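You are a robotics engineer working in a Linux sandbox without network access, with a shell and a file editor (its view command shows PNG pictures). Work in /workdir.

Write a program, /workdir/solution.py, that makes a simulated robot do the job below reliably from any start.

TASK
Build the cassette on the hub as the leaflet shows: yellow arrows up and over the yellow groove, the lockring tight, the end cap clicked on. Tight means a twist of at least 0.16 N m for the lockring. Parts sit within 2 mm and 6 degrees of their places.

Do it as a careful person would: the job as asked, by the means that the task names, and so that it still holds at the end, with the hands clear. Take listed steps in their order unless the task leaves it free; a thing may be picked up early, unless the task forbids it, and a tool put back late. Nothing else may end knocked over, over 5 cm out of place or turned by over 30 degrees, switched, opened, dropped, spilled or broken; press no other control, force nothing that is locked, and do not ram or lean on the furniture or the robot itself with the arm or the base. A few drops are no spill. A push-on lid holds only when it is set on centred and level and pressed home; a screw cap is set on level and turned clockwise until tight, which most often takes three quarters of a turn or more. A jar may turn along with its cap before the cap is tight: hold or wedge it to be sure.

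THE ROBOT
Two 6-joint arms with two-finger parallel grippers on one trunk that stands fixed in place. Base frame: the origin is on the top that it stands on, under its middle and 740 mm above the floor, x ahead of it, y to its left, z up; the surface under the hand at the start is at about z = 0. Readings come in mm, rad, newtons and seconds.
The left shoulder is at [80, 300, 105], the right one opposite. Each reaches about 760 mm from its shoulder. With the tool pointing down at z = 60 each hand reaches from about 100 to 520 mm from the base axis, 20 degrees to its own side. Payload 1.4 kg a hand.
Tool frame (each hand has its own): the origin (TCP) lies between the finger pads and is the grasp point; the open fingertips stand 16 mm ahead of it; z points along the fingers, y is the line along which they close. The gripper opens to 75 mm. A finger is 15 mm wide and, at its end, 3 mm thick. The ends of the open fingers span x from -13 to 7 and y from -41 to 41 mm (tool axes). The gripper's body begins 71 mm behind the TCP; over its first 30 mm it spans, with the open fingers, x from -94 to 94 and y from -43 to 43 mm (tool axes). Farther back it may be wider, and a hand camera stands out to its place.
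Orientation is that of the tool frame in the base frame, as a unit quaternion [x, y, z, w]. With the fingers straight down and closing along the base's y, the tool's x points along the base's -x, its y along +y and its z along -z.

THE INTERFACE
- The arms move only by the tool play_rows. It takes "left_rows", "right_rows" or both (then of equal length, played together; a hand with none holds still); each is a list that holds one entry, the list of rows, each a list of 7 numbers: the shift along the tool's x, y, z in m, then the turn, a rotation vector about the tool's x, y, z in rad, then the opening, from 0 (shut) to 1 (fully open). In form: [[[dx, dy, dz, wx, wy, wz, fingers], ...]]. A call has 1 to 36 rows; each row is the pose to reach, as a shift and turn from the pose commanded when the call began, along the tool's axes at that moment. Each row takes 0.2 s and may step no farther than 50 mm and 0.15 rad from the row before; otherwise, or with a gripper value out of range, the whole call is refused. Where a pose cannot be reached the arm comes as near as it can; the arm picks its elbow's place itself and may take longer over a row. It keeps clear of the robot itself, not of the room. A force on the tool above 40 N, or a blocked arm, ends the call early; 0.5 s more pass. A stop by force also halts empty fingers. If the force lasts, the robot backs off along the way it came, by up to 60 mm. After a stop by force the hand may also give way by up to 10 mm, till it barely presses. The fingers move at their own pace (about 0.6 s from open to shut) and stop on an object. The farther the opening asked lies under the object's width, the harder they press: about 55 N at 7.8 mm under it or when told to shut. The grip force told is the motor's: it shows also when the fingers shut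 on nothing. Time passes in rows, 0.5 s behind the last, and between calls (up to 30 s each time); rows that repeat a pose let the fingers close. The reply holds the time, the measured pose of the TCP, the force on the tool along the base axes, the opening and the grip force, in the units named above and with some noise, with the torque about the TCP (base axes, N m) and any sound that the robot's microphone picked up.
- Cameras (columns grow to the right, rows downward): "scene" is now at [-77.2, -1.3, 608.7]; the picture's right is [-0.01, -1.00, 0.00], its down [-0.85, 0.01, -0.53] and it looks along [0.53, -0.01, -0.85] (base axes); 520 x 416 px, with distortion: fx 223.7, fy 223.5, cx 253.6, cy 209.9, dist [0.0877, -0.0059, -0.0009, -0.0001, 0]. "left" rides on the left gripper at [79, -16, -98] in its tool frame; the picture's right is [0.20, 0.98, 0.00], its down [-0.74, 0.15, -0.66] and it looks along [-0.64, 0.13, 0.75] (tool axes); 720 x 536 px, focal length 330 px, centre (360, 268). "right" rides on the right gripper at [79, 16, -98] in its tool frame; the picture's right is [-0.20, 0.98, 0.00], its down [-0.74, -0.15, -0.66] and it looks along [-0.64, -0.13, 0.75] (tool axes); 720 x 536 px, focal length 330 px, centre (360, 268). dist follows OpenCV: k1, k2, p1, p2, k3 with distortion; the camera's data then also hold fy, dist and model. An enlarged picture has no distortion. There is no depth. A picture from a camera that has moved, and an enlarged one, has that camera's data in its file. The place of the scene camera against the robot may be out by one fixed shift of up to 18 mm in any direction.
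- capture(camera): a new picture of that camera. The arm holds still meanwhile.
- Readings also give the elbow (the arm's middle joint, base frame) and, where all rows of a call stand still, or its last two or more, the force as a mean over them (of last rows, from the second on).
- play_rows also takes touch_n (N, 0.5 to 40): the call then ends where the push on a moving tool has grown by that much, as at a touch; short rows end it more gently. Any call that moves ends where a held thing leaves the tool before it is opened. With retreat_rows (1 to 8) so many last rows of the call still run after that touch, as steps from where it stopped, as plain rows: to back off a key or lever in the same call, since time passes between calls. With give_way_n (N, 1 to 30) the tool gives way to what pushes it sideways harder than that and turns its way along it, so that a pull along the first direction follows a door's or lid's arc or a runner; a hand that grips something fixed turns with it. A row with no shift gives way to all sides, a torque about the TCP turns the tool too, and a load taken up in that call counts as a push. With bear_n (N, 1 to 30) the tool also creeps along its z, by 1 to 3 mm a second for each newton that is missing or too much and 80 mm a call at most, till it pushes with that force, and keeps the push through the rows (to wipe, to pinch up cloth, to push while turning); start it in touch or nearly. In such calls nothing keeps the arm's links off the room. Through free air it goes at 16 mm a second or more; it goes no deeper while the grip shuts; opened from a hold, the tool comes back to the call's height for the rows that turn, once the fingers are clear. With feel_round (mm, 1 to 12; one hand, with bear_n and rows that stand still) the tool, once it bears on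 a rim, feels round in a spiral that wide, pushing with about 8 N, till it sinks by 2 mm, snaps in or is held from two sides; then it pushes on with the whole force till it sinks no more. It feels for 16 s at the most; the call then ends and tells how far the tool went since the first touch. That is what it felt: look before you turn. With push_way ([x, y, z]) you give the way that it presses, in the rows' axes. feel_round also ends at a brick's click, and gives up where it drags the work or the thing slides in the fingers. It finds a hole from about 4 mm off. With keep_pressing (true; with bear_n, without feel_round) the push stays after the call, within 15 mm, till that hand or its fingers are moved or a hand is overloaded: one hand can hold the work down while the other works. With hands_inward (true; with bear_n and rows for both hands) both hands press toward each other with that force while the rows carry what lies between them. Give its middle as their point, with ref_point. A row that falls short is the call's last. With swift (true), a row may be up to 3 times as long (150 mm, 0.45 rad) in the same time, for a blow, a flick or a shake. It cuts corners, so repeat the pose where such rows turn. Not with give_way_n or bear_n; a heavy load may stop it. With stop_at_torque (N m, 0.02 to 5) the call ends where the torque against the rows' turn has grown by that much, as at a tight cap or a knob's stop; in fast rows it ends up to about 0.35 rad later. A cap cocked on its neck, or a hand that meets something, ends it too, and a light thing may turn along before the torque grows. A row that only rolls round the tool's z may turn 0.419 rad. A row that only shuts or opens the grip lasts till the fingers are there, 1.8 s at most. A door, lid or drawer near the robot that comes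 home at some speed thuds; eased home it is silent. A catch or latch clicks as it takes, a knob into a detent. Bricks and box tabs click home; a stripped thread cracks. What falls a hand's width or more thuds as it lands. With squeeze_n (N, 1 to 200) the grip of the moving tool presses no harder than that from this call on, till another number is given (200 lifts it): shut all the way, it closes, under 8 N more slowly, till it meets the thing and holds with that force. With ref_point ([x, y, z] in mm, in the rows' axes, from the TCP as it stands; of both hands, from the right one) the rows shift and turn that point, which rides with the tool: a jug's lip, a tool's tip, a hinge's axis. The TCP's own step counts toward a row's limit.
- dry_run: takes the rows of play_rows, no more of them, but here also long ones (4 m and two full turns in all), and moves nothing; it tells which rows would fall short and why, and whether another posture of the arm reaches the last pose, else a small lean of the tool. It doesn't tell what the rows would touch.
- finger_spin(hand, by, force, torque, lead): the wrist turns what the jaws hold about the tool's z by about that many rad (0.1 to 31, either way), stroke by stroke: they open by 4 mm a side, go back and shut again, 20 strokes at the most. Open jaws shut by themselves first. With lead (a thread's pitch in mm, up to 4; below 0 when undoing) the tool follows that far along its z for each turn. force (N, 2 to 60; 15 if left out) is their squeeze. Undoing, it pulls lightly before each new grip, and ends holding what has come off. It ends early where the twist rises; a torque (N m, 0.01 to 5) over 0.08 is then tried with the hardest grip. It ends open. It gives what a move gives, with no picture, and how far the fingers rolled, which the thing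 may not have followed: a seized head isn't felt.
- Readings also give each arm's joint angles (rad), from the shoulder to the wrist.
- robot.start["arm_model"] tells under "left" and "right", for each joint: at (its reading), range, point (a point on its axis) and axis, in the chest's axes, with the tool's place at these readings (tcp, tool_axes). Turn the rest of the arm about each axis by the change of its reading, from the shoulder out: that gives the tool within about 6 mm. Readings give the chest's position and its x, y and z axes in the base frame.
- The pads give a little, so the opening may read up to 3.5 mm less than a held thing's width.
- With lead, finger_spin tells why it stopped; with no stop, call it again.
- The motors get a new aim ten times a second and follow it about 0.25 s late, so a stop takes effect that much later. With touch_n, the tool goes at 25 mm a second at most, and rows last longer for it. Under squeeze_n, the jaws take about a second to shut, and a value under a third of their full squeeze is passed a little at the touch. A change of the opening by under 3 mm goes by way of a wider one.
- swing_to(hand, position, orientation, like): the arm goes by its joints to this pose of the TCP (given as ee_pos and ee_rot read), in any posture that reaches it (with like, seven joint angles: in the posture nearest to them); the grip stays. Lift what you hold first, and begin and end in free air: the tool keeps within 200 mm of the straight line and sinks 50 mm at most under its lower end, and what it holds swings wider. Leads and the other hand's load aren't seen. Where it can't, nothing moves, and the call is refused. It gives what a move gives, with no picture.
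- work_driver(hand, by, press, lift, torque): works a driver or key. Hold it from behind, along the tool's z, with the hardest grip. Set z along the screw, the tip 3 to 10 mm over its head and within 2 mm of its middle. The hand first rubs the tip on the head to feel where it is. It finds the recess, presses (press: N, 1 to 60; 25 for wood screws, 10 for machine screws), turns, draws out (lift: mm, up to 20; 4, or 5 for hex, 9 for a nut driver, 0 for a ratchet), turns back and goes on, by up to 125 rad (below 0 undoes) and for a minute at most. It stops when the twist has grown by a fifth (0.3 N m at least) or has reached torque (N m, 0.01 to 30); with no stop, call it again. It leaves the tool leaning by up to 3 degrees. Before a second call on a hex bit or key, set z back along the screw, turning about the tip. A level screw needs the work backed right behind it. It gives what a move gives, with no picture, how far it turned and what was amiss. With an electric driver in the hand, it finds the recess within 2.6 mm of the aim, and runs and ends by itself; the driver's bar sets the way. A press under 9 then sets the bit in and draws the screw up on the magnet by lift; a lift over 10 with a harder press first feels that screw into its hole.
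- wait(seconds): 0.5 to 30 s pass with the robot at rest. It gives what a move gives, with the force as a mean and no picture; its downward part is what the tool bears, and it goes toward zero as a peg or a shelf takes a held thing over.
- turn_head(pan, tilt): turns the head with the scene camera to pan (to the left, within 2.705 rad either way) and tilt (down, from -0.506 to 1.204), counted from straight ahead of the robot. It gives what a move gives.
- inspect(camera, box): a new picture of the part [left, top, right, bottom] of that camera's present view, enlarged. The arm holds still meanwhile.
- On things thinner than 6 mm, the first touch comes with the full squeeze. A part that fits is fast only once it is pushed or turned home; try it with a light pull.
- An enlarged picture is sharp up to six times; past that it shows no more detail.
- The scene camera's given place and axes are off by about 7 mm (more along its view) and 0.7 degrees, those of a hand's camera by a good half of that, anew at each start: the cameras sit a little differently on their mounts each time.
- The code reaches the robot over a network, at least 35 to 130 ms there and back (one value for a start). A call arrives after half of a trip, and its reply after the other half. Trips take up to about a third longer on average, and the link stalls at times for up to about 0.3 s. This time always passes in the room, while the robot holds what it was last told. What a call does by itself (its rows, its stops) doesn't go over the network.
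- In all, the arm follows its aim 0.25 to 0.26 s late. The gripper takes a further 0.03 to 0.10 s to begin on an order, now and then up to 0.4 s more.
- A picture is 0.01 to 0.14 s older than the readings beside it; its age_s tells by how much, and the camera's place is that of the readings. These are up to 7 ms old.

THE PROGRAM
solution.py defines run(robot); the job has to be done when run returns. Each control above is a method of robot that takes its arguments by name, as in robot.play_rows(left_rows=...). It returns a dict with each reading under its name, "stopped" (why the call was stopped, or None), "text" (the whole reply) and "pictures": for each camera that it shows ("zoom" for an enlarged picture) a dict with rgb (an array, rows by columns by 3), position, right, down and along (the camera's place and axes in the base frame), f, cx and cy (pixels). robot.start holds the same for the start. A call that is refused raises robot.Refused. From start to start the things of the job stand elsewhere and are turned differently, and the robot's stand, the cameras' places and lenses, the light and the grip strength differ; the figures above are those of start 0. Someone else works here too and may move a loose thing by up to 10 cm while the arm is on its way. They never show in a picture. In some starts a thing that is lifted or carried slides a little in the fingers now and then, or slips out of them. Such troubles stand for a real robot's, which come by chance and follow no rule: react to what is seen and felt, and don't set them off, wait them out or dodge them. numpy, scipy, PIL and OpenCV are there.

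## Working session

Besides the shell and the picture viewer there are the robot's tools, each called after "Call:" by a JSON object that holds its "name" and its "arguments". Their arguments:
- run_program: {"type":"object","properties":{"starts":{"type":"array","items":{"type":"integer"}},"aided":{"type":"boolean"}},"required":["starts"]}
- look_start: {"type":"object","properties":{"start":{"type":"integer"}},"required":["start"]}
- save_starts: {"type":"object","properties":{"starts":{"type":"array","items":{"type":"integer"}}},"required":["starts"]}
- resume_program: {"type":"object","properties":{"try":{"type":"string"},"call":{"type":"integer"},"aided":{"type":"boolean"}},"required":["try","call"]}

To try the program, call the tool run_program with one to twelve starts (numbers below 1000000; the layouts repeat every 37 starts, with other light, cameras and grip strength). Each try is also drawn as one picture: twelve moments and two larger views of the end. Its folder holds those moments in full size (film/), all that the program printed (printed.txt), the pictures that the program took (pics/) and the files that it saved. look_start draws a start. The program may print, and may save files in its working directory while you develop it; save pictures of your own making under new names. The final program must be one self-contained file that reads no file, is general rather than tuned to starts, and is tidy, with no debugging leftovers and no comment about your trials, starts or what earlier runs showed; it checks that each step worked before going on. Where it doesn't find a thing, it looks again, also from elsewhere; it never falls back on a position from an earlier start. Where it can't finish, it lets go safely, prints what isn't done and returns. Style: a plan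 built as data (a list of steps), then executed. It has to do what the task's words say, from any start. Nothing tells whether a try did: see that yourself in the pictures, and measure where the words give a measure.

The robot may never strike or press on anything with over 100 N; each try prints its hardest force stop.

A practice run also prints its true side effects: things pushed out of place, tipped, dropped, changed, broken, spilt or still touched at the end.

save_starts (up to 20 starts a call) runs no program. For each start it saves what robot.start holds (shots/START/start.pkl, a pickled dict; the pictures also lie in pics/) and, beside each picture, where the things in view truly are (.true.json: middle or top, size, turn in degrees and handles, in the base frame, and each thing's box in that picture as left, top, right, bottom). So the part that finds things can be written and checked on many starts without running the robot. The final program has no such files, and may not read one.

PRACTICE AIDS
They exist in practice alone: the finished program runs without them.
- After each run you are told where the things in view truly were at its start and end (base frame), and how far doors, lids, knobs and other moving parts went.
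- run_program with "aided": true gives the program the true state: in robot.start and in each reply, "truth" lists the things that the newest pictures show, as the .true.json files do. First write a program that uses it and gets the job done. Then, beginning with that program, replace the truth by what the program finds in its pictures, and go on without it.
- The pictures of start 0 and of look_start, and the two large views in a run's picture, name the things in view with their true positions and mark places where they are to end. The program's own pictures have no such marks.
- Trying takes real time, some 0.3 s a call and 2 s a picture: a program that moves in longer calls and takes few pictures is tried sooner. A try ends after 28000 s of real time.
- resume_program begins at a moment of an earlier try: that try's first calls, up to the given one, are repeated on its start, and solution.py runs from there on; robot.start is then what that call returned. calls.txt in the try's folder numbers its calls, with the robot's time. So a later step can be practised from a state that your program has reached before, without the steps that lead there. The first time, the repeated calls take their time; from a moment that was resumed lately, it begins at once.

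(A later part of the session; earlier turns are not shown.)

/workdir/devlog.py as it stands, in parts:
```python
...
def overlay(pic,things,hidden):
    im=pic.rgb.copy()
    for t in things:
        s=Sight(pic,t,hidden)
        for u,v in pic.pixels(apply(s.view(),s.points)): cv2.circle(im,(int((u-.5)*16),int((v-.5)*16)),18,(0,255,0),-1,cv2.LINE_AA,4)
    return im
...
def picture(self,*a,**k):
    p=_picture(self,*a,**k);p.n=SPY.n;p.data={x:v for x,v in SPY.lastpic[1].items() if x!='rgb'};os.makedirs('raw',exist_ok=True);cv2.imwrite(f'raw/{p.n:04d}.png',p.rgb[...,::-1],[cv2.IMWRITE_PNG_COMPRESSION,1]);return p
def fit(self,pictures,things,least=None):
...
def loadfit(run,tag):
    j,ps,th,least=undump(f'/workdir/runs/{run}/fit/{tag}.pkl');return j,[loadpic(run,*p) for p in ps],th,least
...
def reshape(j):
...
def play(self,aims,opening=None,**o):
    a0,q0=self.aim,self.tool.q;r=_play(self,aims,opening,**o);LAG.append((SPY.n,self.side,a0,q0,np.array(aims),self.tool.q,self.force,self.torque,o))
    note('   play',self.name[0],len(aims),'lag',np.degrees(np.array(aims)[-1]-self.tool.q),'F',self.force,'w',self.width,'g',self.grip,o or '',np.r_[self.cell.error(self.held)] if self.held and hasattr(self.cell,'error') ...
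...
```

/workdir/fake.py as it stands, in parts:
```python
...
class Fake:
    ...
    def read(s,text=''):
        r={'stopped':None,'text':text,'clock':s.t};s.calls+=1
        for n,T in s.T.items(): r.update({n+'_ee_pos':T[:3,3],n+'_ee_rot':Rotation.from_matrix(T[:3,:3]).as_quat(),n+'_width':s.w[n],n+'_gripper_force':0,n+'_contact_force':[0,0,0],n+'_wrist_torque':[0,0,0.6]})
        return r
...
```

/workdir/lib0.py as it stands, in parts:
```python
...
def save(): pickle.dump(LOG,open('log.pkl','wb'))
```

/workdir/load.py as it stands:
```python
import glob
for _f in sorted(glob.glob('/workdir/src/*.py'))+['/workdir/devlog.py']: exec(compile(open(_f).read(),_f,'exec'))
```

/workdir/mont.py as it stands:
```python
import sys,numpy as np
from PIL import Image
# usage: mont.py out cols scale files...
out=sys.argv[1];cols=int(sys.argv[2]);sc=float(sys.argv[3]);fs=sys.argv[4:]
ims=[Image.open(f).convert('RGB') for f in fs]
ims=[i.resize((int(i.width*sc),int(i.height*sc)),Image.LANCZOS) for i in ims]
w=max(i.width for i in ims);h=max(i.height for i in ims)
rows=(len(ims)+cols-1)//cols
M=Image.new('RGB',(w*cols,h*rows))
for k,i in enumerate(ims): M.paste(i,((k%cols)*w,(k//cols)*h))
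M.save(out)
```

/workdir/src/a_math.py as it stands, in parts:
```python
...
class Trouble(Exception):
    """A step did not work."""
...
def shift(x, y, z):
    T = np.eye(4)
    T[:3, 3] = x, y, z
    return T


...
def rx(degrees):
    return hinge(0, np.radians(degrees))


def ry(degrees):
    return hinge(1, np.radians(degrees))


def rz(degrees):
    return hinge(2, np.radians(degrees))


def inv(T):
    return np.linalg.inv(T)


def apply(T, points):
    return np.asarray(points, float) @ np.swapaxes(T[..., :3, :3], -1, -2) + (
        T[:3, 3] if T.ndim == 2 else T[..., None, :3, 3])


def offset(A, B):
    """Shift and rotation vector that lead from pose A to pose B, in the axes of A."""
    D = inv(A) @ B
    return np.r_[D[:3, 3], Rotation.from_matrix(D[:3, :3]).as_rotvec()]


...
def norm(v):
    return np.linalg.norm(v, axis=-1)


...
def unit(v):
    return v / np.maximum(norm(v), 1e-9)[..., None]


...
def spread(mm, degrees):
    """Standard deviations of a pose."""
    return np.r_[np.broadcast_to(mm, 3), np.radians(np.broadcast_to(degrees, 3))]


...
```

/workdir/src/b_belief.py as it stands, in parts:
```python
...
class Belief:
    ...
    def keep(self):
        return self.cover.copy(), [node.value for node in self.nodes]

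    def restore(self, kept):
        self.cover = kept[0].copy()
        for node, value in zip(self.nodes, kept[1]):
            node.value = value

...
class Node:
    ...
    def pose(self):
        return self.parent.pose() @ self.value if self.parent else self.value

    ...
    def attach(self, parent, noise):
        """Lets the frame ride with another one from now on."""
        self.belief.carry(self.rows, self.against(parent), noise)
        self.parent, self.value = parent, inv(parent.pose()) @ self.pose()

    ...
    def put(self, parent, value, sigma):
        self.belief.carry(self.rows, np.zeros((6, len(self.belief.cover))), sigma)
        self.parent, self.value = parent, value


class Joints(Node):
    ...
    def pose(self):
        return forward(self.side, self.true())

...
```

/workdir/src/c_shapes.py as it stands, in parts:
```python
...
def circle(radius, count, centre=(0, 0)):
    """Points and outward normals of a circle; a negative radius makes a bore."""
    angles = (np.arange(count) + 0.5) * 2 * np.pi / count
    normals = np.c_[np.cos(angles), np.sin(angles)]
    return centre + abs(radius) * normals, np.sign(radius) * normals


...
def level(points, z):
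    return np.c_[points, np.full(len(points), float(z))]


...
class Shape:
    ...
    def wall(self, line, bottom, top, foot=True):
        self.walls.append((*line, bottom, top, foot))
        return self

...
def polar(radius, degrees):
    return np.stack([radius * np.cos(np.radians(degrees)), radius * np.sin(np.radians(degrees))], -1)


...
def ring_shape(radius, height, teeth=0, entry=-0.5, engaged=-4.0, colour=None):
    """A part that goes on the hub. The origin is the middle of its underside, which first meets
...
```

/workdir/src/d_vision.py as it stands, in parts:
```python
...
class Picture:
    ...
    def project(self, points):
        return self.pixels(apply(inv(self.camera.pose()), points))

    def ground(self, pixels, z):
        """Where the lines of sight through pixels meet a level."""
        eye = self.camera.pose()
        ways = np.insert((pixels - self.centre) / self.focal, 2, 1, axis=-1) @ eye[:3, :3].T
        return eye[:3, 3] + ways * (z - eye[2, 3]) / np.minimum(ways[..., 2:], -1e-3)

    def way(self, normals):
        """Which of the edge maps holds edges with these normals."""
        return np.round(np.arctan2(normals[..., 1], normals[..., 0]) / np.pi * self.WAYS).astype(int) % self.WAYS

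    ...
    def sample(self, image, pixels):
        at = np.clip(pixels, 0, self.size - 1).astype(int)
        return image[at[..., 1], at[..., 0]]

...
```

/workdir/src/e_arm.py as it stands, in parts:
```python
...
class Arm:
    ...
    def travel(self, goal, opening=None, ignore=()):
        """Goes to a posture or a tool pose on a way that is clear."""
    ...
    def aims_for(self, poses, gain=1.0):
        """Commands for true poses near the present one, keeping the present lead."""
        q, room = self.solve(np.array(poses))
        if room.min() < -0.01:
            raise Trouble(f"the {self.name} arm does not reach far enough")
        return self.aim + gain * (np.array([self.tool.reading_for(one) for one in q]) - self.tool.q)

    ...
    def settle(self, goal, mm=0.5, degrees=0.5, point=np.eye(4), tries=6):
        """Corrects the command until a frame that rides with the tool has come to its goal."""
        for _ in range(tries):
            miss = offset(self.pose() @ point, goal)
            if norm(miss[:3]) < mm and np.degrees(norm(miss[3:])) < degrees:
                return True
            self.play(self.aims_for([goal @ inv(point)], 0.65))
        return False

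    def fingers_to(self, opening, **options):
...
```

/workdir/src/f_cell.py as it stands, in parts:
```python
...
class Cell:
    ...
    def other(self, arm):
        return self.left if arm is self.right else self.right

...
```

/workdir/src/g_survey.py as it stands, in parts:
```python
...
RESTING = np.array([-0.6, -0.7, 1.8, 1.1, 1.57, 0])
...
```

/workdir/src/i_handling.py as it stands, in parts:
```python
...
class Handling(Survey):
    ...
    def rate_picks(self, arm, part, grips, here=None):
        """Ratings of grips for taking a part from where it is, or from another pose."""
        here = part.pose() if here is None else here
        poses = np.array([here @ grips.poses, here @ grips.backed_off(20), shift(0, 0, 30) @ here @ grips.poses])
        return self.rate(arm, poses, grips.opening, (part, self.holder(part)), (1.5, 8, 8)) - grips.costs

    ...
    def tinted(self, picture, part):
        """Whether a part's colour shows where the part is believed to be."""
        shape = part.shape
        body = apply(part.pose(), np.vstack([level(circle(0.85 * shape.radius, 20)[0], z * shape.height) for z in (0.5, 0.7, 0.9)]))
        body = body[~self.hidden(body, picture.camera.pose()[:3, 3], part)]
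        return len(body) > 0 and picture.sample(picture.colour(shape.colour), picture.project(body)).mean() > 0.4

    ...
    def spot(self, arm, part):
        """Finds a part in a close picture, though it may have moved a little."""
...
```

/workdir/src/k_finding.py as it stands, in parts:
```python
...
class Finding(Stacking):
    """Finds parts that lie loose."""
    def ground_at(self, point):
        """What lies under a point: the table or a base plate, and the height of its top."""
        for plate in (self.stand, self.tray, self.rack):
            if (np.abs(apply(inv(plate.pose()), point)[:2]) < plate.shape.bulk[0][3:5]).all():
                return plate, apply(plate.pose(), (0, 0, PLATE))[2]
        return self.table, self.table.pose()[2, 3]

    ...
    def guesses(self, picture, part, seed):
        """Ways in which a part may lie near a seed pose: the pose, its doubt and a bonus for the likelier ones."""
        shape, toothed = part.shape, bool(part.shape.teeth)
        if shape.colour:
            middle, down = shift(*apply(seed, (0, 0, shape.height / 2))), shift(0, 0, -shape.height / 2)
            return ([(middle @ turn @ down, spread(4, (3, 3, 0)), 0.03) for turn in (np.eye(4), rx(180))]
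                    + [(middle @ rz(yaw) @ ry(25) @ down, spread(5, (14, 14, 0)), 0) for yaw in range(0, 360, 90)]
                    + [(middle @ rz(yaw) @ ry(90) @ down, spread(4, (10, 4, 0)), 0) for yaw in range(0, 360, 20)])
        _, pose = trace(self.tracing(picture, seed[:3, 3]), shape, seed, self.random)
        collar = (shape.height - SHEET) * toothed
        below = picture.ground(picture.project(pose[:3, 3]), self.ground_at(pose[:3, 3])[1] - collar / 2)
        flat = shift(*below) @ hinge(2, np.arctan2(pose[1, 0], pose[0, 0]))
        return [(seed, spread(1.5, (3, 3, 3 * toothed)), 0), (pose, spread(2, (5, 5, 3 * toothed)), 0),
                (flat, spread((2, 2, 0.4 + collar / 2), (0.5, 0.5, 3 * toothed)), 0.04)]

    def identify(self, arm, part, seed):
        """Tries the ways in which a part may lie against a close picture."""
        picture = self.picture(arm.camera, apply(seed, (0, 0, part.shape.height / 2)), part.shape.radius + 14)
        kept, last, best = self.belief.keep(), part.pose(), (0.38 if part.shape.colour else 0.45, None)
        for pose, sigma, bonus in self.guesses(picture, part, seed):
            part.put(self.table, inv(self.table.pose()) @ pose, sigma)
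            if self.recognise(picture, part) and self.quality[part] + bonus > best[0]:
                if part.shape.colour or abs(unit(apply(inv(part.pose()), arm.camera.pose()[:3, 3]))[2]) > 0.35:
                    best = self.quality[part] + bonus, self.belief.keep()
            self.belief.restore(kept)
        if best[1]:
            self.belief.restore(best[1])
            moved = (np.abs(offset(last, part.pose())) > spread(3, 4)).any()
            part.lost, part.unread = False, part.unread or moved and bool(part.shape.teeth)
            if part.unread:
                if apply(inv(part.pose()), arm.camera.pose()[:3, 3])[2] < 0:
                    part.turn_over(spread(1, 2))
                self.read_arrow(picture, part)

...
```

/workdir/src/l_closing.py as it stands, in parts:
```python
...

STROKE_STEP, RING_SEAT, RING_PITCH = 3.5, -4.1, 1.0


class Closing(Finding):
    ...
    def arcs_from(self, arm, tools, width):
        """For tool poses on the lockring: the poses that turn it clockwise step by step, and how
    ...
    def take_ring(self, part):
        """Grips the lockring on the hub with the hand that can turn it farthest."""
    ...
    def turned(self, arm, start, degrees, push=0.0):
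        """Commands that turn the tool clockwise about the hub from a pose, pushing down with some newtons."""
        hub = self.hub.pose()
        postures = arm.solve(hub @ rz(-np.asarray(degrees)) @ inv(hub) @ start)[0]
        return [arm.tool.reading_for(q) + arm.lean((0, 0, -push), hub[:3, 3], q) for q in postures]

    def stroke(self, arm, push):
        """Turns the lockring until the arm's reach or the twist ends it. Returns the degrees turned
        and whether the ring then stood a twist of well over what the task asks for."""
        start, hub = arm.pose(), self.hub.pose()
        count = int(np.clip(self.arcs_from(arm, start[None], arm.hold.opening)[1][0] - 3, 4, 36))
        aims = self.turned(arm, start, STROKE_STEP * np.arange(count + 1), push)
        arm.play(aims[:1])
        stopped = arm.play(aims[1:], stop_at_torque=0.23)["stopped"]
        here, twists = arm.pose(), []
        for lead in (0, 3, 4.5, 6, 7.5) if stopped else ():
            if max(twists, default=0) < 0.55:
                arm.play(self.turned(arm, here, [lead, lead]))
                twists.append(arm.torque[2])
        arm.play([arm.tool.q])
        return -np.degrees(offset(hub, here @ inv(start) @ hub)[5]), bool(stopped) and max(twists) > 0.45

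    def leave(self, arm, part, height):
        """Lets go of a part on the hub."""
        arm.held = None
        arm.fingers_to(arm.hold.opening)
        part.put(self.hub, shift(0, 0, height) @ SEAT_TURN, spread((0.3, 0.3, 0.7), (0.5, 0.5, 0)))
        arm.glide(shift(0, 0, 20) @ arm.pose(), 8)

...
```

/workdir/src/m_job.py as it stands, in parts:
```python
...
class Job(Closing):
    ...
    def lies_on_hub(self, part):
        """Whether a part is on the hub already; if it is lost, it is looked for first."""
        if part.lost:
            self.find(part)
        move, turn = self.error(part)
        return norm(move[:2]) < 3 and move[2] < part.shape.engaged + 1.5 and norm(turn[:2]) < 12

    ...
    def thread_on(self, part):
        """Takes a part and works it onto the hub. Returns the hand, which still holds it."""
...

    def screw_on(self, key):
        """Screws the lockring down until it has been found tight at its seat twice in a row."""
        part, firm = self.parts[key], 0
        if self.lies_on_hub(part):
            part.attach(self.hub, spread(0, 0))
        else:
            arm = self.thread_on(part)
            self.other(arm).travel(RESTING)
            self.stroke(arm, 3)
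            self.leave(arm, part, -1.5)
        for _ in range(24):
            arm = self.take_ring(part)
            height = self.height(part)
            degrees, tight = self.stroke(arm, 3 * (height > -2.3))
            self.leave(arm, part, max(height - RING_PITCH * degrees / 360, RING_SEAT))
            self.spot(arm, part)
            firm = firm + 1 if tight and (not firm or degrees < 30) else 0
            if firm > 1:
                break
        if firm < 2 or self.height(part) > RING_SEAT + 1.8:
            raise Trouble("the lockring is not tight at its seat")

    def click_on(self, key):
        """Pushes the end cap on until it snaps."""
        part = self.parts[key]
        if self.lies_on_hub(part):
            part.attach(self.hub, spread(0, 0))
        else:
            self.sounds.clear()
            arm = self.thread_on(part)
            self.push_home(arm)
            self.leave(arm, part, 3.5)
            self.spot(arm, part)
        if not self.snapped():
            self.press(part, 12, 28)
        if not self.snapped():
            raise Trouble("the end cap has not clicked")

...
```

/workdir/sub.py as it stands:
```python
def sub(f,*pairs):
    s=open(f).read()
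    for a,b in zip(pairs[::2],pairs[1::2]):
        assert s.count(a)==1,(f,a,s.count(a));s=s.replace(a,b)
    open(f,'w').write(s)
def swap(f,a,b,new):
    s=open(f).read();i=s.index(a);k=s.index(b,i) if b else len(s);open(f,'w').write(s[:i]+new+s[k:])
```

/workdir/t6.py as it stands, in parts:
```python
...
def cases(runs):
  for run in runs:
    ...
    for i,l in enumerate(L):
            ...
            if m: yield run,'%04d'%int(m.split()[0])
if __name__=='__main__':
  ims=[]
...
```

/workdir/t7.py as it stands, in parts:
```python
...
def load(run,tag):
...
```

```bash
cd /workdir; cat > /tmp/e.py <<'EOF'
exec(open('sub.py').read())
sub('i_handling.py','''        """Ratings of grips for taking a part from where it is, or from another pose."""
        here = part.pose() if here is None else here
''','''        """Ratings of grips for taking a part from where it is, or from another pose. The table
        cannot be higher there than the part's lowest point."""
        here, shape = part.pose() if here is None else here, part.shape
        lowest = here[2, 3] + min(0, shape.height * here[2, 2]) - shape.radius * norm(here[:2, 2])
        here = shift(0, 0, np.clip(self.table.pose()[2, 3] - lowest, 0, 5)) @ here
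''')
sub('k_finding.py','''            middle, down = shift(*apply(seed, (0, 0, shape.height / 2))), shift(0, 0, -shape.height / 2)
''','''            middle, down = shift(*apply(seed, (0, 0, shape.height / 2))), shift(0, 0, -shape.height / 2)
            lying = shift(*picture.ground(picture.project(middle[:3, 3]), self.ground_at(middle[:3, 3])[1] + shape.radius))
''','''[(middle @ rz(yaw) @ ry(90) @ down, spread(4, (10, 4, 0)), 0)''','''[(lying @ rz(yaw) @ ry(90) @ down, spread((2, 4, 4), (10, 4, 0)), 0)''',
'''    def identify(self, arm, part, seed):''','''    def mind_groove(self, picture, part):
        """Where the end cap is seen from its side, its groove tells which end is which."""
        eye, heights = apply(inv(part.pose()), picture.camera.pose()[:3, 3]), np.r_[1.5:5:0.1, 11:14.5:0.1]
        side = polar(part.shape.radius, np.degrees(np.arctan2(eye[1], eye[0])) + np.arange(-45, 46, 3))
        lines = np.array([[level(side, z + beside) for z in heights] for beside in (-0.9, 0, 0.9)])
        below, on, above = picture.sample(picture.tone.sum(2), picture.project(apply(part.pose(), lines))).mean(-1)
        if abs(unit(eye)[2]) < 0.7 and heights[(np.minimum(below, above) - on).argmax()] < 8:
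            part.put(part.parent, part.value @ shift(0, 0, part.shape.height) @ rx(180), spread(1.5, (2, 2, 0)))

    def identify(self, arm, part, seed):''',
'''            part.lost, part.unread = False, part.unread or moved and bool(part.shape.teeth)
''','''            part.lost, part.unread = False, part.unread or moved and bool(part.shape.teeth)
            if part is self.parts["end cap"]:
                self.mind_groove(picture, part)
''')
swap('l_closing.py','    def stroke(self','    def leave(','''    def stroke(self, arm, push):
        """Turns the lockring until the arm's reach or the twist ends it, and winds on from such a
        stop. Returns the degrees turned and the twist that the ring then stood."""
        start, hub = arm.pose(), self.hub.pose()
        count = int(np.clip(self.arcs_from(arm, start[None], arm.hold.opening)[1][0] - 3, 4, 36))
        aims = self.turned(arm, start, STROKE_STEP * np.arange(count + 1), push)
        arm.play(aims[:1])
        stopped = arm.play(aims[1:], stop_at_torque=0.23)["stopped"]
        here, twist = arm.pose(), 0.0
        for lead in (3, 4.5, 6, 7.5, 9, 11, 13) if stopped else ():
            if twist < FIRM_TWIST:
                arm.play(self.turned(arm, here, [lead, lead]))
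                twist = max(twist, arm.torque[2])
        arm.play([arm.tool.q + 0.3 * (arm.aim - arm.tool.q)])
        return -np.degrees(offset(hub, here @ inv(start) @ hub)[5]), twist

''')
sub('l_closing.py','''STROKE_STEP, RING_SEAT, RING_PITCH = 3.5, -4.1, 1.0
''','''STROKE_STEP, RING_SEAT, RING_PITCH = 3.5, -4.1, 1.0
SNUG_TWIST, FIRM_TWIST = 0.27, 0.45  # readings in N m, which include the friction of the wrist
''')
swap('m_job.py','    def screw_on(','    def click_on(','''    def screw_on(self, key):
        """Screws the lockring down until it has stood a firm twist at its seat twice; a snug one counts half."""
        part, firm = self.parts[key], 0
        if self.lies_on_hub(part):
            part.attach(self.hub, spread(0, 0))
        else:
            arm = self.thread_on(part)
            self.other(arm).travel(RESTING)
            self.stroke(arm, 3)
            self.leave(arm, part, -1.5)
        for _ in range(28):
            arm = self.take_ring(part)
            height = self.height(part)
            degrees, twist = self.stroke(arm, 3 * (height > -2.3))
            self.leave(arm, part, max(height - RING_PITCH * degrees / 360, RING_SEAT))
            self.spot(arm, part)
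            firm = firm * (degrees < 45) + 0.5 * (twist > SNUG_TWIST) + 0.5 * (twist > FIRM_TWIST)
            if firm >= 2:
                break
        if firm < 2 or self.height(part) > RING_SEAT + 1.8:
            raise Trouble("the lockring is not tight at its seat")

''')
EOF
python /tmp/e.py; cat t8.py; python t8.py 027_start47 027_start51 027_start44 | cut -c1-170 | tail -50
cat > /tmp/l.py <<'EOF'
import pickle,numpy as np,glob
for f in sorted(glob.glob('/workdir/runs/027_*/lag.pkl')):
    L=pickle.load(open(f,'rb'));m=np.array([np.degrees(np.abs(l[4][-1]-l[5])) for l in L if len(l[4])==1 and not l[8]])
    print(f[14:25],len(m),np.percentile(m.max(1),[50,90,99,100]).round(1),np.percentile(m,99,axis=0).round(1))
EOF
python /tmp/l.py
```

```text
exec(open('load.py').read())
for s in sys.argv[1:]:
    L=pickle.load(open(f'runs/{s}/calls.pkl','rb'));print('==',s);free=[]
    for i,(n,k,a,r,t) in enumerate(L):
        if 'stop_at_torque' in a:
            h='left' if 'left_rows' in a else 'right';P=lambda r:pose_of(r[h+'_ee_pos'],r[h+'_ee_rot'])
            if not r['stopped']: free.append('%s%.2f/%.2f'%(h[0],r[h+'_wrist_torque'][2],L[i+1][3][h+'_wrist_torque'][2]));continue
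            T0=P(L[i-1][3]);o=''
            for m in range(i-1,i+11):
                q=L[m][3]
                if 'clock' not in q or q[h+'_width']>44: break
                o+=' %.1f:%.2f'%(-np.degrees(Rotation.from_matrix(P(q)[:3,:3]@T0[:3,:3].T).as_rotvec()[2]),q[h+'_wrist_torque'][2])
            print(n,h[0],'g%.0f w%.1f'%(r[h+'_gripper_force'],r[h+'_width']),o,'F',np.round(L[m-2][3][h+'_contact_force']))
    print('  free',*free)
== 027_start47
772 r g43 w38.0  -0.0:0.02 48.8:-0.16 48.9:-0.09 50.4:0.21 51.7:0.22 52.9:0.24 54.3:0.24 54.2:-0.08 F [ 2. -0.  2.]
794 r g44 w38.4  -0.0:0.03 4.3:-0.09 4.3:0.00 5.4:0.46 5.6:0.66 5.2:0.01 F [4. 1. 2.]
811 r g44 w38.4  -0.0:-0.07 0.1:-0.07 0.2:-0.05 1.0:0.49 1.3:0.67 1.1:0.04 F [ 2. -1.  1.]
  free r0.11/-0.02 r0.03/0.03 r0.11/-0.03 r0.08/0.07 r0.07/0.02 r0.06/-0.05 r0.09/0.02 r0.10/-0.05 r0.04/0.00
== 027_start51
776 r g40 w38.0  -0.0:0.01 101.7:-0.11 101.7:-0.05 103.3:0.18 104.5:0.33 106.1:0.26 107.2:0.22 106.9:-0.07 F [-0. -3.  0.]
797 r g40 w38.6  -0.0:0.04 2.8:-0.04 2.9:0.05 3.6:0.61 3.3:0.14 F [ 3. -0.  2.]
814 r g38 w38.0  -0.0:0.03 2.9:-0.20 2.9:-0.11 5.1:0.35 5.4:0.44 6.8:0.30 8.7:0.41 8.4:-0.01 F [ 4. -0.  1.]
835 r g41 w38.3  -0.0:-0.09 0.4:-0.15 0.6:-0.01 1.2:0.57 0.9:0.00 F [-3. -4. -0.]
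852 r g40 w38.3  -0.0:0.09 0.3:-0.05 0.3:0.06 1.3:0.49 1.6:0.73 1.3:-0.01 F [3. 0. 2.]
  free r0.08/0.03 r0.08/-0.01 r0.07/-0.01 r0.05/-0.05 r0.03/-0.01 r0.02/0.01 r0.07/0.00 r0.02/-0.02
== 027_start44
878 r g43 w38.0  -0.0:0.03 93.1:-0.09 93.1:-0.03 94.8:0.26 96.0:0.30 97.6:0.33 98.9:0.28 98.9:-0.06 F [-3. -1.  0.]
898 r g43 w38.5  -0.0:-0.13 1.9:-0.13 2.0:-0.11 3.1:0.18 4.1:0.35 5.9:0.38 7.2:0.39 7.2:-0.05 F [ 3. -5.  4.]
916 r g44 w38.5  -0.0:-0.08 0.6:-0.11 0.6:-0.05 1.6:0.35 2.2:0.47 3.7:0.37 5.6:0.40 5.5:-0.23 F [ 0. -2.  2.]
938 r g45 w38.5  -0.0:0.00 0.2:-0.06 0.3:-0.01 1.8:0.20 3.9:0.11 4.7:0.22 5.6:0.31 5.5:0.03 F [ 1. -1.  2.]
958 r g43 w38.5  -0.0:0.05 0.6:-0.08 0.6:-0.05 3.1:0.14 3.7:0.12 4.3:0.28 5.2:0.38 4.9:0.12 F [ 1. -2.  0.]
976 r g45 w38.2  -0.0:0.01 0.6:-0.16 0.7:-0.07 2.6:0.11 3.6:0.20 4.8:0.25 5.6:0.34 5.2:-0.05 F [-1. -2.  1.]
995 r g44 w38.5  -0.0:-0.02 0.7:-0.06 0.7:-0.04 1.8:0.41 4.5:0.10 5.2:0.14 6.0:0.30 5.9:-0.06 F [ 1. -2.  2.]
1015 r g43 w38.5  -0.0:0.03 0.8:-0.12 0.8:-0.06 2.7:0.16 3.8:0.14 4.7:0.18 5.6:0.39 5.3:-0.09 F [ 0. -1.  2.]
1037 r g43 w38.5  -0.0:-0.01 0.8:-0.08 0.8:-0.02 2.1:0.31 3.7:0.17 5.3:0.31 6.2:0.24 6.0:0.00 F [-1.  0. -1.]
1056 r g46 w38.5  -0.0:0.03 0.7:-0.11 0.8:-0.07 2.6:0.13 3.7:0.15 5.2:0.22 5.7:0.38 5.6:-0.06 F [-1. -2.  1.]
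1077 r g44 w38.5  -0.0:0.06 0.3:-0.02 0.3:0.02 1.1:0.54 2.0:0.54 3.8:0.47 5.6:0.37 5.5:0.03 F [ 0. -2.  2.]
1099 r g44 w38.5  -0.0:0.04 0.2:-0.11 0.1:-0.06 1.5:0.44 2.2:0.46 3.4:0.44 5.8:0.32 5.6:-0.05 F [-0. -3.  2.]
  free r0.07/0.09 r0.02/-0.01 r0.03/-0.01 r0.06/-0.01 r0.04/0.03 r0.09/0.02 r0.07/0.04 r0.15/0.03
027_start44 185 [0.4 1.  7.8 8.9] [3.4 1.9 0.8 7.8 6.6 1.7]
027_start47 120 [0.4 1.3 5.3 5.8] [0.7 1.5 1.2 5.3 1.  3.2]
027_start51 129 [0.4 0.9 1.4 1.8] [1.4 0.9 1.  1.1 0.9 0.7]
027_start53 124 [0.4 0.9 1.5 1.6] [0.5 1.  1.3 1.5 0.7 0.8]
027_start59 119 [0.5 0.7 1.4 1.7] [0.7 0.7 0.7 1.  0.7 0.8]
027_start67 157 [0.4 0.9 1.9 2.1] [0.8 1.1 1.7 1.3 0.8 1. ]Traceback (most recent call last):
  File "/tmp/e.py", line 2, in <module>
    sub('i_handling.py','''        """Ratings of grips for taking a part from where it is, or from another pose."""
    ~~~^^^^^^^^^^^^^^^^^^^^^^^^^^^^^^^^^^^^^^^^^^^^^^^^^^^^^^^^^^^^^^^^^^^^^^^^^^^^^^^^^^^^^^^^^^^^^^^^^^^^^^^^^^^^
            here = part.pose() if here is None else here
            ^^^^^^^^^^^^^^^^^^^^^^^^^^^^^^^^^^^^^^^^^^^^
    ...<4 lines>...
            here = shift(0, 0, np.clip(self.table.pose()[2, 3] - lowest, 0, 5)) @ here
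            ^^^^^^^^^^^^^^^^^^^^^^^^^^^^^^^^^^^^^^^^^^^^^^^^^^^^^^^^^^^^^^^^^^^^^^^^^^
    ''')
    ^^^^
  File "<string>", line 2, in sub
FileNotFoundError: [Errno 2] No such file or directory: 'i_handling.py'
```

```bash
cd /workdir; cat sub.py; sed -i "s#'i_handling.py'#'src/i_handling.py'#; s#'k_finding.py'#'src/k_finding.py'#; s#'l_closing.py'#'src/l_closing.py'#g; s#'m_job.py'#'src/m_job.py'#" /tmp/e.py; cat >> /tmp/e.py <<'EOF'
sub('src/e_arm.py','''        """Corrects the command until a frame that rides with the tool has come to its goal."""
        for _ in range(tries):
            miss = offset(self.pose() @ point, goal)
            if norm(miss[:3]) < mm and np.degrees(norm(miss[3:])) < degrees:
                return True
            self.play(self.aims_for([goal @ inv(point)], 0.65))
        return False
''','''        """Corrects the command until a frame that rides with the tool has come to its goal, or
        until the joints lag so far that something must be in the way."""
        for _ in range(tries):
            miss = offset(self.pose() @ point, goal)
            if norm(miss[:3]) < mm and np.degrees(norm(miss[3:])) < degrees or np.abs(self.aim - self.tool.q).max() > 0.06:
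                return
            self.play(self.aims_for([goal @ inv(point)], 0.65))
''')
EOF
python /tmp/e.py; grep -n "settle(" src/*.py | grep -v "^src/e_arm" | grep "if \|= \|return"; grep -n "take.*end cap" runs/027_start44/dev.txt; awk '/click_on/{f=1} f' runs/027_start44/dev.txt | head -60 | cut -c1-190
```

```text
def sub(f,*pairs):
    s=open(f).read()
    for a,b in zip(pairs[::2],pairs[1::2]):
        assert s.count(a)==1,(f,a,s.count(a));s=s.replace(a,b)
    open(f,'w').write(s)
def swap(f,a,b,new):
    s=open(f).read();i=s.index(a);k=s.index(b,i) if b else len(s);open(f,'w').write(s[:i]+new+s[k:])
src/i_handling.py:269:            arm.settle(part.pose() @ grip.poses, 1.6 if grip.pinch else 1.0, 1.2, tries=3)
118:54 >> take right end cap  t 96.9
177:81 >> take right end cap  t 139.7
1519:1108 >> take right end cap  t 1573.9
1108 ===== click_on end cap t 1573.9
1108 >> lies_on_hub end cap t 1573.9
1108 << lies_on_hub False
1108 >> take right end cap  t 1573.9
1109    play r 19 lag [ 0.06 -0.07  0.61 -0.57  0.36  0.08] F [1.8 2.7 1.1] w 32.5 g 0.0  
1110 fit ['rightx1.0'] OK hub q0.67 d4.5/0.7 rack q0.70 d3.2/0.7 t0.5
1111 fit ['rightx5.1'] OK end cap q0.55 d1.4/1.0 t0.6
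1112    play r 4 lag [-0.15 -0.09  0.6  -0.6  -0.22 -0.26] F [ 0.1 -1.3  0.2] w 32.5 g 0.0  
1113 fit ['rightx6.0'] OK end cap q0.53 d0.6/0.3 t0.3
1114    play r 3 lag [-0.36  0.08  0.49 -0.5  -0.12 -0.26] F [ 0.4 -0.8 -0.8] w 32.5 g 0.1  
1115    play r 1 lag [ 0.04  0.17  0.44 -0.41  0.12  0.13] F [-1.2  0.3  0.3] w 32.5 g 0.1  
1116    play r 2 lag [-0.24  0.16  0.13 -0.23 -0.11 -0.14] F [-0.6  0.4  0.7] w 18.2 g 23.1 {'squeeze_n': 25} 
1117    play r 5 lag [-0.2  -0.12 -0.1   0.05  0.02 -0.32] F [-0.3 -0.8 -2.6] w 18.2 g 23.6  
1117 >> bring right end cap t 1587.8
1118    play l 33 lag [-0.07  1.16 -1.99  1.06  0.24  0.22] F [-3.9  5.2  0.3] w 8.2 g 0.0  
1119 fit ['leftx1.0'] OK hub q0.73 d1.4/0.2 freehub q0.64 d1.4/0.2 tray q0.69 d1.7/0.2 rack q0.76 d1.1/0.2 t0.6
1120    play r 31 lag [-0.09 -0.03 -0.02  0.09 -0.14 -0.18] F [0.5 0.5 0.1] w 18.2 g 22.9  [-0.41  0.03 27.91  0.05  0.03 -0.  ]
1121 fit ['rightx1.0'] OK freehub q0.61 d0.7/0.2 tray q0.66 d1.2/0.2 t0.5
1123 fit ['leftx3.9', 'rightx4.3'] OK end cap q0.57 d1.2/0.3 freehub q0.41 d0.4/0.0 t0.4
1123 WATCH end cap [-0.62 -0.34 28.42  0.11  0.19 -0.  ] -> [ 0.23 -0.77 28.79  0.1   0.45 -0.  ] dG [ 0.6  -0.27  0.29 -0.02  0.28  0.  ]
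1123 >> thread right end cap t 1606.5
1124    play r 2 lag [-0.37 -0.32  0.57 -0.62 -0.11 -0.47] F [ 2.6 -1.4  3. ] w 18.2 g 23.5  [ 0.41 -1.79 20.17 -0.27 -0.34  0.  ]
1125 fit ['leftx4.0'] OK end cap q0.56 d0.3/0.1 freehub q0.29 d0.0/0.0 t0.3
1125 WATCH end cap [ 0.41 -1.79 20.17 -0.27 -0.34  0.  ] -> [ 0.65 -1.65 20.31 -0.18 -0.32  0.  ] dG [ 0.03  0.    0.03  0.04  0.04 -0.  ]
1126    play r 1 lag [-0.41 -0.44  0.39 -0.43 -0.17 -0.5 ] F [ 0.2 -0.5  1.6] w 18.2 g 23.2  [-0.14 -0.48 16.9  -0.06 -0.24 -0.  ]
1127 fit ['leftx4.1'] OK end cap q0.56 d0.4/0.1 freehub q0.33 d0.0/0.0 t0.3
1127 WATCH end cap [-0.14 -0.48 16.9  -0.06 -0.24 -0.  ] -> [-0.29 -0.79 16.9  -0.14 -0.21  0.  ] dG [-0.01 -0.03 -0.   -0.03 -0.    0.  ]
1128    play r 6 lag [-0.37  0.06  0.34  0.94  0.01 -0.5 ] F [ 3.6 -1.3  3.7] w 18.2 g 23.5  [ 0.33 -0.67  6.86 -0.24 -0.1   0.  ]
1128 >> push_home right t 1612.7
1129    play r 2 lag [ 0.03  0.03  0.39  1.39 -0.02 -0.07] F [-4.   1.4 -2.5] w 18.2 g 22.7  [ 0.19 -0.64  3.48 -0.47 -0.65 -0.  ]
1130    play r 2 lag [-0.23  0.52  1.02  2.44 -0.18 -0.3 ] F [ 0.7 -0.9  4.8] w 18.2 g 23.4  [ 0.33 -1.65  3.17 -0.49 -0.76 -0.  ]
1131    play r 2 lag [-0.16  0.97  1.7   3.54 -0.15 -0.23] F [ 0.9 -0.5  6.8] w 18.2 g 23.4  [ 0.56 -1.8   2.85 -0.62 -0.85 -0.  ]
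1132   text: heard: snap
1132    play r 2 lag [-0.23  1.12  2.43  4.52 -0.27 -0.25] F [ 0.2 -1.1  9.4] w 18.2 g 22.7  [ 0.81 -1.92  1.49 -0.7  -1.32 -0.  ]
1133    play r 2 lag [-0.35  1.58  3.05  5.39 -0.54 -0.31] F [ 0.3 -1.8 11.5] w 18.2 g 23.4  [ 1.5  -2.08  0.96 -0.63 -1.56 -0.  ]
1134    play r 8 lag [-0.03 -0.01  0.21  0.29 -0.22 -0.23] F [-3.3  0.1 -0.9] w 18.2 g 23.2  [-0.35 -1.05  2.41 -0.38 -1.12 -0.  ]
1135    play r 2 lag [-0.06 -0.07  0.13  0.19 -0.26 -0.23] F [-0.1 -0.6  0.1] w 32.2 g 0.0  
1136    play r 3 lag [ 0.2  -0.25 -0.02  0.24  0.05  0.05] F [-1.4  0.9 -1.9] w 32.2 g 0.0  
1137 fit ['rightx5.7'] OK end cap q0.45 d1.1/0.6 freehub q0.45 d0.3/0.0 t0.3
1137 CHECKPOINT
1137 ===== stand_clear t 1622.0
1138    play r 8 lag [-0.17 -0.77  0.67 -0.34 -0.23 -0.31] F [ 1.2  2.1 -0.4] w 32.2 g 0.1  
1139    play l 32 lag [ 1.09 -0.24 -0.05  0.32  1.4   0.64] F [ 1.2 -1.8 -3.7] w 8.2 g 0.1  
```

```bash
cd /workdir; sed -n 116,200p runs/027_start44/dev.txt | grep -v "fit.*end cap q0.[0-3]\|REJECTED" | cut -c1-190; python t6.py /tmp/t6.png 027_start47 >/dev/null; cat > t10.py <<'EOF'
# identify() offline on all cap views of some runs
exec(open('t6.py').read().split("if __name__")[0])
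Finding.identify=_identify
ims=[]
for run,tag in cases(sys.argv[2:]):
    j,pics,th,least=loadfit(run,tag);j.__class__=Job;part=th[0];p=pics[0]
    if part.name!='end cap': continue
    for t in j.things: t.lost=getattr(t,'lost',False)
    reshape(j);j.picture=lambda *a:p;part.lost=True
    arm=next(a for a in j.arms if a.camera is p.camera)
    j.identify(arm,part,shift(*part.pose()[:3,3]))
    print(len(ims),run,tag,'lost' if part.lost else (part.pose()[:3,3].round(1),part.pose()[:3,2]),flush=True)
    im=cv2.resize(np.ascontiguousarray(overlay(p,[part],j.hidden)[68:468,160:560]),(260,260),interpolation=cv2.INTER_AREA);cv2.putText(im,str(len(ims)),(3,18),0,.6,(255,255,255),2);ims.append(im)
ims+=[ims[0]*0]*(-len(ims)%6);Image.fromarray(np.vstack([np.hstack(ims[k:k+6]) for k in range(0,len(ims),6)])).save(sys.argv[1])
EOF
python t10.py /tmp/t6.png $(cd runs; ls -d 027_* 019_*)
```

```text
54 IDENT end cap seed [ 237.28 -384.61    1.81] (array([ 238.87, -385.13,    0.09]), array([-0.01,  0.  ,  1.  ]), 'yaw', 0, 'unread', False)
54 >> stand_up end cap t 96.9
54 >> take right end cap  t 96.9
55    play r 17 lag [ 0.48  0.13  0.33 -0.65  0.23  0.12] F [ 0.1 -0.2  1.8] w 31.8 g 0.1  
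56 fit ['rightx1.0'] OK hub q0.55 d1.3/0.3 tray q0.60 d0.7/0.4 rack q0.61 d2.4/0.4 t0.7
57 fit ['rightx6.0'] OK end cap q0.53 d0.7/0.7 t0.4
58    play r 4 lag [ 0.33 -0.13  0.34 -0.4   0.43  0.45] F [-4.9 -2.2  3.1] w 31.8 g 0.1  
59 fit ['rightx6.0'] OK end cap q0.52 d1.0/0.8 t0.3
60    play r 3 lag [ 1.22  1.27  0.59 -2.41  0.05  0.69] F [-11.5  -0.9   6.6] w 32.0 g 0.7  
61    play r 1 lag [ 1.2   1.85  0.57 -3.6  -0.99 -0.29] F [-16.3  -3.2   9.8] w 32.0 g 0.8  
62    play r 1 lag [ 1.47  2.18  0.68 -4.85 -1.58 -0.53] F [-21.6  -1.5  12. ] w 32.0 g 0.2  
63    play r 1 lag [ 1.82  2.5   0.78 -6.   -2.01 -0.58] F [-24.3  -2.   13.1] w 31.8 g 0.4  
64    play r 2 lag [ 1.55  1.64  0.67 -6.4  -1.94 -0.43] F [-15.6  -3.3   9.6] w 18.0 g 23.5 {'squeeze_n': 25} 
65    play r 2 lag [ 1.54  1.51  0.61 -5.94 -2.89 -1.04] F [-16.6  -3.3   9.8] w 32.0 g 0.0  
66    play r 1 lag [ 1.74  1.36  0.37 -6.66 -3.83 -1.38] F [-20.2  -5.2   9.1] w 31.8 g 0.1  
67    play r 1 lag [ 2.    1.12  0.31 -7.54 -4.68 -1.46] F [-18.6  -2.9   8.8] w 32.0 g 0.1  
68    play r 1 lag [ 2.46  1.16  0.02 -8.05 -5.03 -1.08] F [-18.5  -6.2   5.6] w 31.8 g 0.0  
69    play r 2 lag [ 2.49  1.44 -0.29 -7.68 -4.86 -0.89] F [-19.4  -3.8   7.2] w 18.2 g 25.5 {'squeeze_n': 25} 
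70    play r 2 lag [ 2.89  1.29 -0.24 -6.98 -5.44 -1.42] F [-18.8  -6.6   6.1] w 31.8 g 0.1  
71    play r 1 lag [ 3.39  1.31 -0.56 -7.06 -6.39 -1.58] F [-24.5  -8.9   5.6] w 31.5 g 0.1  
72    play r 1 lag [ 3.65  1.15 -0.55 -7.7  -7.68 -2.11] F [-25.1  -6.9   2.8] w 31.2 g 0.1  
73    play r 1 lag [ 3.88  1.11 -0.68 -8.15 -8.88 -2.63] F [-27.6 -12.7   8.3] w 31.2 g 0.0  
74    play r 2 lag [ 3.58  1.31 -0.36 -9.11 -9.27 -1.99] F [-23.7 -11.    7.5] w 7.2 g 34.8 {'squeeze_n': 25} 
75    play r 2 lag [  4.     1.06  -0.37  -7.85 -10.25  -2.48] F [-25.4 -13.2   5.7] w 31.0 g 0.1  
76    play r 5 lag [ 1.31 -1.01 -2.3  -5.65 -8.52 -3.37] F [-10.1  -4.1 -11.3] w 33.0 g 4.1  
76 TROUBLE clear_away the end cap is not where it was ['stand_up', 'take', 'grasp']
76 WITHDRAW after the end cap is not where it was ['perform', 'clear_away', 'stand_up', 'take', 'grasp']
76 >> withdraw t 135.1
77    play r 2 lag [ 1.39 -0.81 -2.32 -5.72 -8.09 -2.76] F [-8.  -5.3 -7.6] w 37.2 g 2.2  
78    play r 5 lag [-0.21 -0.47 -0.14 -0.2  -0.57 -0.41] F [-0.1 -0.3 -1.8] w 37.0 g 0.0  
78 >> find end cap t 137.8
78 >> examine end cap  t 137.8
79    play r 6 lag [-0.49  0.1   0.01  0.25 -0.08 -0.31] F [ 1.  -2.5  1.6] w 7.8 g 0.2  
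80 fit ['rightx1.0'] OK hub q0.55 d1.5/0.3 tray q0.64 d1.4/0.3 rack q0.67 d2.2/0.3 t0.4
80 >> identify right end cap  t 139.7
81 fit ['rightx5.5'] OK end cap q0.55 d0.9/1.4 t0.4
81 fit ['rightx5.5'] OK end cap q0.47 d1.7/0.7 t0.3
81 fit ['rightx5.5'] OK end cap q0.40 d2.2/1.6 t0.7
81 IDENT end cap seed [ 246.05 -383.13    1.59] (array([ 246.83, -383.14,    1.14]), array([0.02, 0.01, 1.  ]), 'yaw', 0, 'unread', False)
81 >> stand_up end cap t 139.7
81 >> take right end cap  t 139.7
82    play r 5 lag [ 0.63 -0.64  0.44 -0.3   0.02  0.34] F [-1.2 -0.4 -0.1] w 31.8 g 0.1  
83 fit ['rightx1.0'] OK hub q0.55 d1.0/0.3 tray q0.61 d1.5/0.3 rack q0.63 d1.4/0.3 t0.9
84 fit ['rightx6.0'] OK end cap q0.48 d0.9/0.3 t0.4
85    play r 4 lag [ 0.39 -0.71  0.32  0.09  0.42  0.48] F [-0.3 -0.3  0.9] w 31.8 g 0.0  
86 fit ['rightx6.0'] OK end cap q0.50 d0.6/0.2 t0.4
87    play r 3 lag [ 0.87  0.04  0.31 -0.52  0.95  0.98] F [-2.9  0.1  2.9] w 31.8 g 0.2  
88    play r 1 lag [ 0.67  0.46  0.25 -0.79  0.54  0.11] F [-8.2 -3.9  5.5] w 32.0 g 0.8  
89    play r 1 lag [ 0.58  0.8   0.25 -1.19  0.19 -0.1 ] F [-10.2  -0.8   4.9] w 31.8 g 0.0  
90    play r 1 lag [ 0.53  1.14  0.13 -1.37 -0.15 -0.24] F [-8.5  0.7  3.8] w 32.0 g 0.8  
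91    play r 2 lag [ 0.83  0.27  0.3  -1.18 -0.73 -0.2 ] F [-6.8 -2.4  2.7] w 18.2 g 22.3 {'squeeze_n': 25} 
92    play r 5 lag [ 0.24 -0.78 -0.32 -0.33 -1.82 -0.36] F [-0.1 -0.9 -3. ] w 18.0 g 22.0  
92 >> set_down end cap  t 160.0
93    play r 27 lag [-0.24 -0.09  0.13  0.04 -0.37 -0.18] F [-0.4  0.7  1. ] w 18.0 g 22.1  
94 fit ['rightx1.0'] OK hub q0.47 d4.1/0.5 freehub q0.65 d3.6/0.5 rack q0.68 d2.5/0.5 t0.3
95 fit ['rightx5.8'] OK end cap q0.52 d0.3/0.3 t0.2
96    play r 5 lag [-0.07 -0.04  0.32 -0.36 -0.13 -0.02] F [ 0.  -0.5  1.9] w 18.0 g 22.3  
97    play r 1 lag [-0.11  0.11  0.22 -0.44 -0.07 -0.04] F [-0.4 -0.6  0.9] w 18.0 g 22.1  
98    play r 3 lag [-0.17  0.22  0.33 -0.55 -0.03 -0.15] F [ 0.6 -3.4  1.9] w 18.0 g 22.4  
99    play r 2 lag [-0.03  0.26  0.17 -0.43 -0.02  0.1 ] F [0.1 0.1 1.8] w 32.0 g 0.0  
100    play r 6 lag [ 0.07  0.22 -0.46  0.35  0.27  0.25] F [ 2.1 -1.5 -2.5] w 32.0 g 0.1  
100 CHECKPOINT
100 ===== read_arrows 14 13 12 11 t 174.6
101    play r 35 lag [-0.49  0.31 -0.43  0.76 -0.3  -0.63] F [-0.1  5.8 -3.2] w 8.2 g 0.1  
0 019_start10 0051 (array([443.8, 215.1,  10.5]), array([ 1.  , -0.06, -0.02]))
1 019_start12 0052 (array([ 359.9, -162.7,   -0.1]), array([0., 0., 1.]))
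2 019_start13 0053 lost
3 019_start13 0058 lost
4 019_start14 0051 (array([253.7,  32.1,  17.3]), array([ 0.01,  0.  , -1.  ]))
5 019_start16 0052 lost
6 019_start16 0056 (array([ 342.9, -443. ,    0.7]), array([-0.01,  0.  ,  1.  ]))
7 019_start20 0052 (array([456.3,  49.6,  -0.6]), array([ 0.01, -0.  ,  1.  ]))
8 019_start21 0052 lost
9 019_start21 0057 lost
10 019_start21 0068 lost
11 019_start28 0052 (array([ 188.5, -226.5,    0.3]), array([ 0.  , -0.01,  1.  ]))
12 019_start30 0051 (array([304.8, -32.4,  12.5]), array([-0.99, -0.12,  0.  ]))
13 019_start31 0063 (array([ 440.8, -254.8,    6.5]), array([-0.01,  0.  ,  1.  ]))
14 019_start7 0053 (array([ 239.6, -383.2,    2. ]), array([0.01, 0.01, 1.  ]))
15 019_start9 0051 (array([417.3,  -1.9,   1.7]), array([-0.01, -0.02,  1.  ]))
16 027_start44 0054 (array([ 238.9, -385.1,    0.1]), array([-0.01,  0.  ,  1.  ]))
17 027_start44 0081 (array([ 246.8, -383.1,    1.1]), array([0.02, 0.01, 1.  ]))
18 027_start47 0070 (array([442.3, 215.2,  11.1]), array([ 1.  , -0.05, -0.01]))
19 027_start47 0821 lost
20 027_start47 0824 lost
21 027_start47 0827 (array([441.3, 214.1,   6. ]), array([ 1.  , -0.05, -0.02]))
22 027_start47 0830 lost
23 027_start51 0074 (array([254.4,  33.8,  16.1]), array([ 0.01,  0.01, -1.  ]))
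24 027_start53 0055 (array([ 343.4, -440.4,   -1.3]), array([ 0.  , -0.01,  1.  ]))
25 027_start59 0070 (array([ 223.8, -303.6,   -0.1]), array([0., 0., 1.]))
26 027_start67 0053 (array([305.5, -31.9,  11.9]), array([-0.99, -0.12, -0.01]))
```

```bash
cd /workdir; python mont.py /tmp/m.png 2 1 runs/027_start44/fit/0056.jpg runs/027_start44/fit/0059.jpg runs/027_start44/fit/0080.jpg runs/027_start44/fit/0086.jpg; cat > t11.py <<'EOF'
exec(open('t6.py').read().split("if __name__")[0])
def variant(k):
    shape = ring_shape(9.5, 16, entry=12, engaged=9.5, colour="yellow")
    shape.wall(circle(9.45, 46), 0, 16)
    if k==0: shape.wall(circle(9.45, 30), 12.4, 12.4, foot=False)
    if k==2: shape.wall(circle(9.45, 30), 12.9, 12.9, foot=False)
    if k==3: shape.wall(circle(9.45, 30), 12.7, 12.7, foot=False)
    shape.wall(circle(-6.1, 36), 16, 16, foot=False).wall(circle(-7.7, 36), 0, 0, foot=False)
    shape.rings += [(0, 0, 7.7, 9.45, 0, 16), (0, 0, 6.1, 9.45, 11.4, 16)]
    return shape.spot("yellow", circle(7.8, 20)[0], 16).spot("yellow", circle(8.5, 12)[0], 1)
for run,tag in cases(sys.argv[1:]):
    j,pics,th,least=loadfit(run,tag);j.__class__=Job;part=th[0];p=pics[0]
    if part.name!='end cap': continue
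    for t in j.things: t.lost=getattr(t,'lost',False)
    reshape(j);seed=shift(*part.pose()[:3,3]);kept=j.belief.keep();o=''
    for k in (0,1,2):
        part.shape=variant(k);qs=[]
        for pose,sigma,b in j.guesses(p,part,seed):
            part.put(j.table,inv(j.table.pose())@pose,sigma);ok=j.fit([p],[part]) and j.tinted(p,part);qs.append((j.quality[part]+b if ok else 0,part.pose()));j.belief.restore(kept)
        qs.sort(key=lambda q:-q[0]);other=next((q for q in qs if abs(q[1][:3,2]@qs[0][1][:3,2])<0.7),qs[-1])
        o+=' | %.2f %s nx%.2f'%(qs[0][0],qs[0][1][:3,2].round(0).astype(int),other[0])
    print(run[4:],tag,o,flush=True)
EOF
timeout 560 python t11.py 027_start47 027_start67 027_start51 027_start44 019_start13 019_start16 019_start21
```

```text
start47 0070  | 0.54 [1 0 0] nx0.24 | 0.61 [1 0 0] nx0.26 | 0.59 [1 0 0] nx0.25
start47 0821  | 0.38 [-1  0  0] nx0.36 | 0.43 [1 0 0] nx0.40 | 0.38 [-1  0  0] nx0.35
start47 0824  | 0.33 [1 0 0] nx0.29 | 0.46 [1 0 0] nx0.39 | 0.45 [1 0 0] nx0.35
start47 0827  | 0.42 [-1  0  0] nx0.34 | 0.46 [-1  0  0] nx0.42 | 0.41 [-1  0  0] nx0.35
start47 0830  | 0.34 [0 1 0] nx0.34 | 0.41 [0 1 0] nx0.36 | 0.34 [ 0 -1  0] nx0.34
start67 0053  | 0.56 [-1  0  0] nx0.32 | 0.56 [-1  0  0] nx0.41 | 0.56 [-1  0  0] nx0.31
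start51 0074  | 0.42 [ 0  0 -1] nx0.33 | 0.46 [ 0  0 -1] nx0.36 | 0.48 [ 0  0 -1] nx0.33
start44 0054  | 0.58 [0 0 1] nx0.36 | 0.64 [0 0 1] nx0.26 | 0.64 [0 0 1] nx0.24
start44 0081  | 0.58 [0 0 1] nx0.34 | 0.62 [0 0 1] nx0.44 | 0.61 [0 0 1] nx0.40
start13 0053  | 0.12 [ 0 -1  0] nx0.00 | 0.00 [0 0 1] nx0.00 | 0.13 [0 1 0] nx0.00
start13 0058  | 0.11 [0 1 0] nx0.00 | 0.15 [ 0 -1  0] nx0.00 | 0.08 [0 1 0] nx0.00
start16 0052  | 0.11 [ 0 -1  0] nx0.00 | 0.19 [0 1 0] nx0.00 | 0.13 [ 0 -1  0] nx0.00
start16 0056  | 0.65 [0 0 1] nx0.21 | 0.67 [0 0 1] nx0.23 | 0.63 [0 0 1] nx0.20
start21 0052  | 0.15 [0 1 0] nx0.00 | 0.14 [0 1 0] nx0.00 | 0.15 [0 1 0] nx0.00
start21 0057  | 0.18 [0 1 0] nx0.00 | 0.16 [ 0 -1  0] nx0.00 | 0.15 [0 1 0] nx0.00
start21 0068  | 0.10 [ 0 -1  0] nx0.00 | 0.12 [ 0 -1  0] nx0.00 | 0.12 [ 0 -1  0] nx0.00
```

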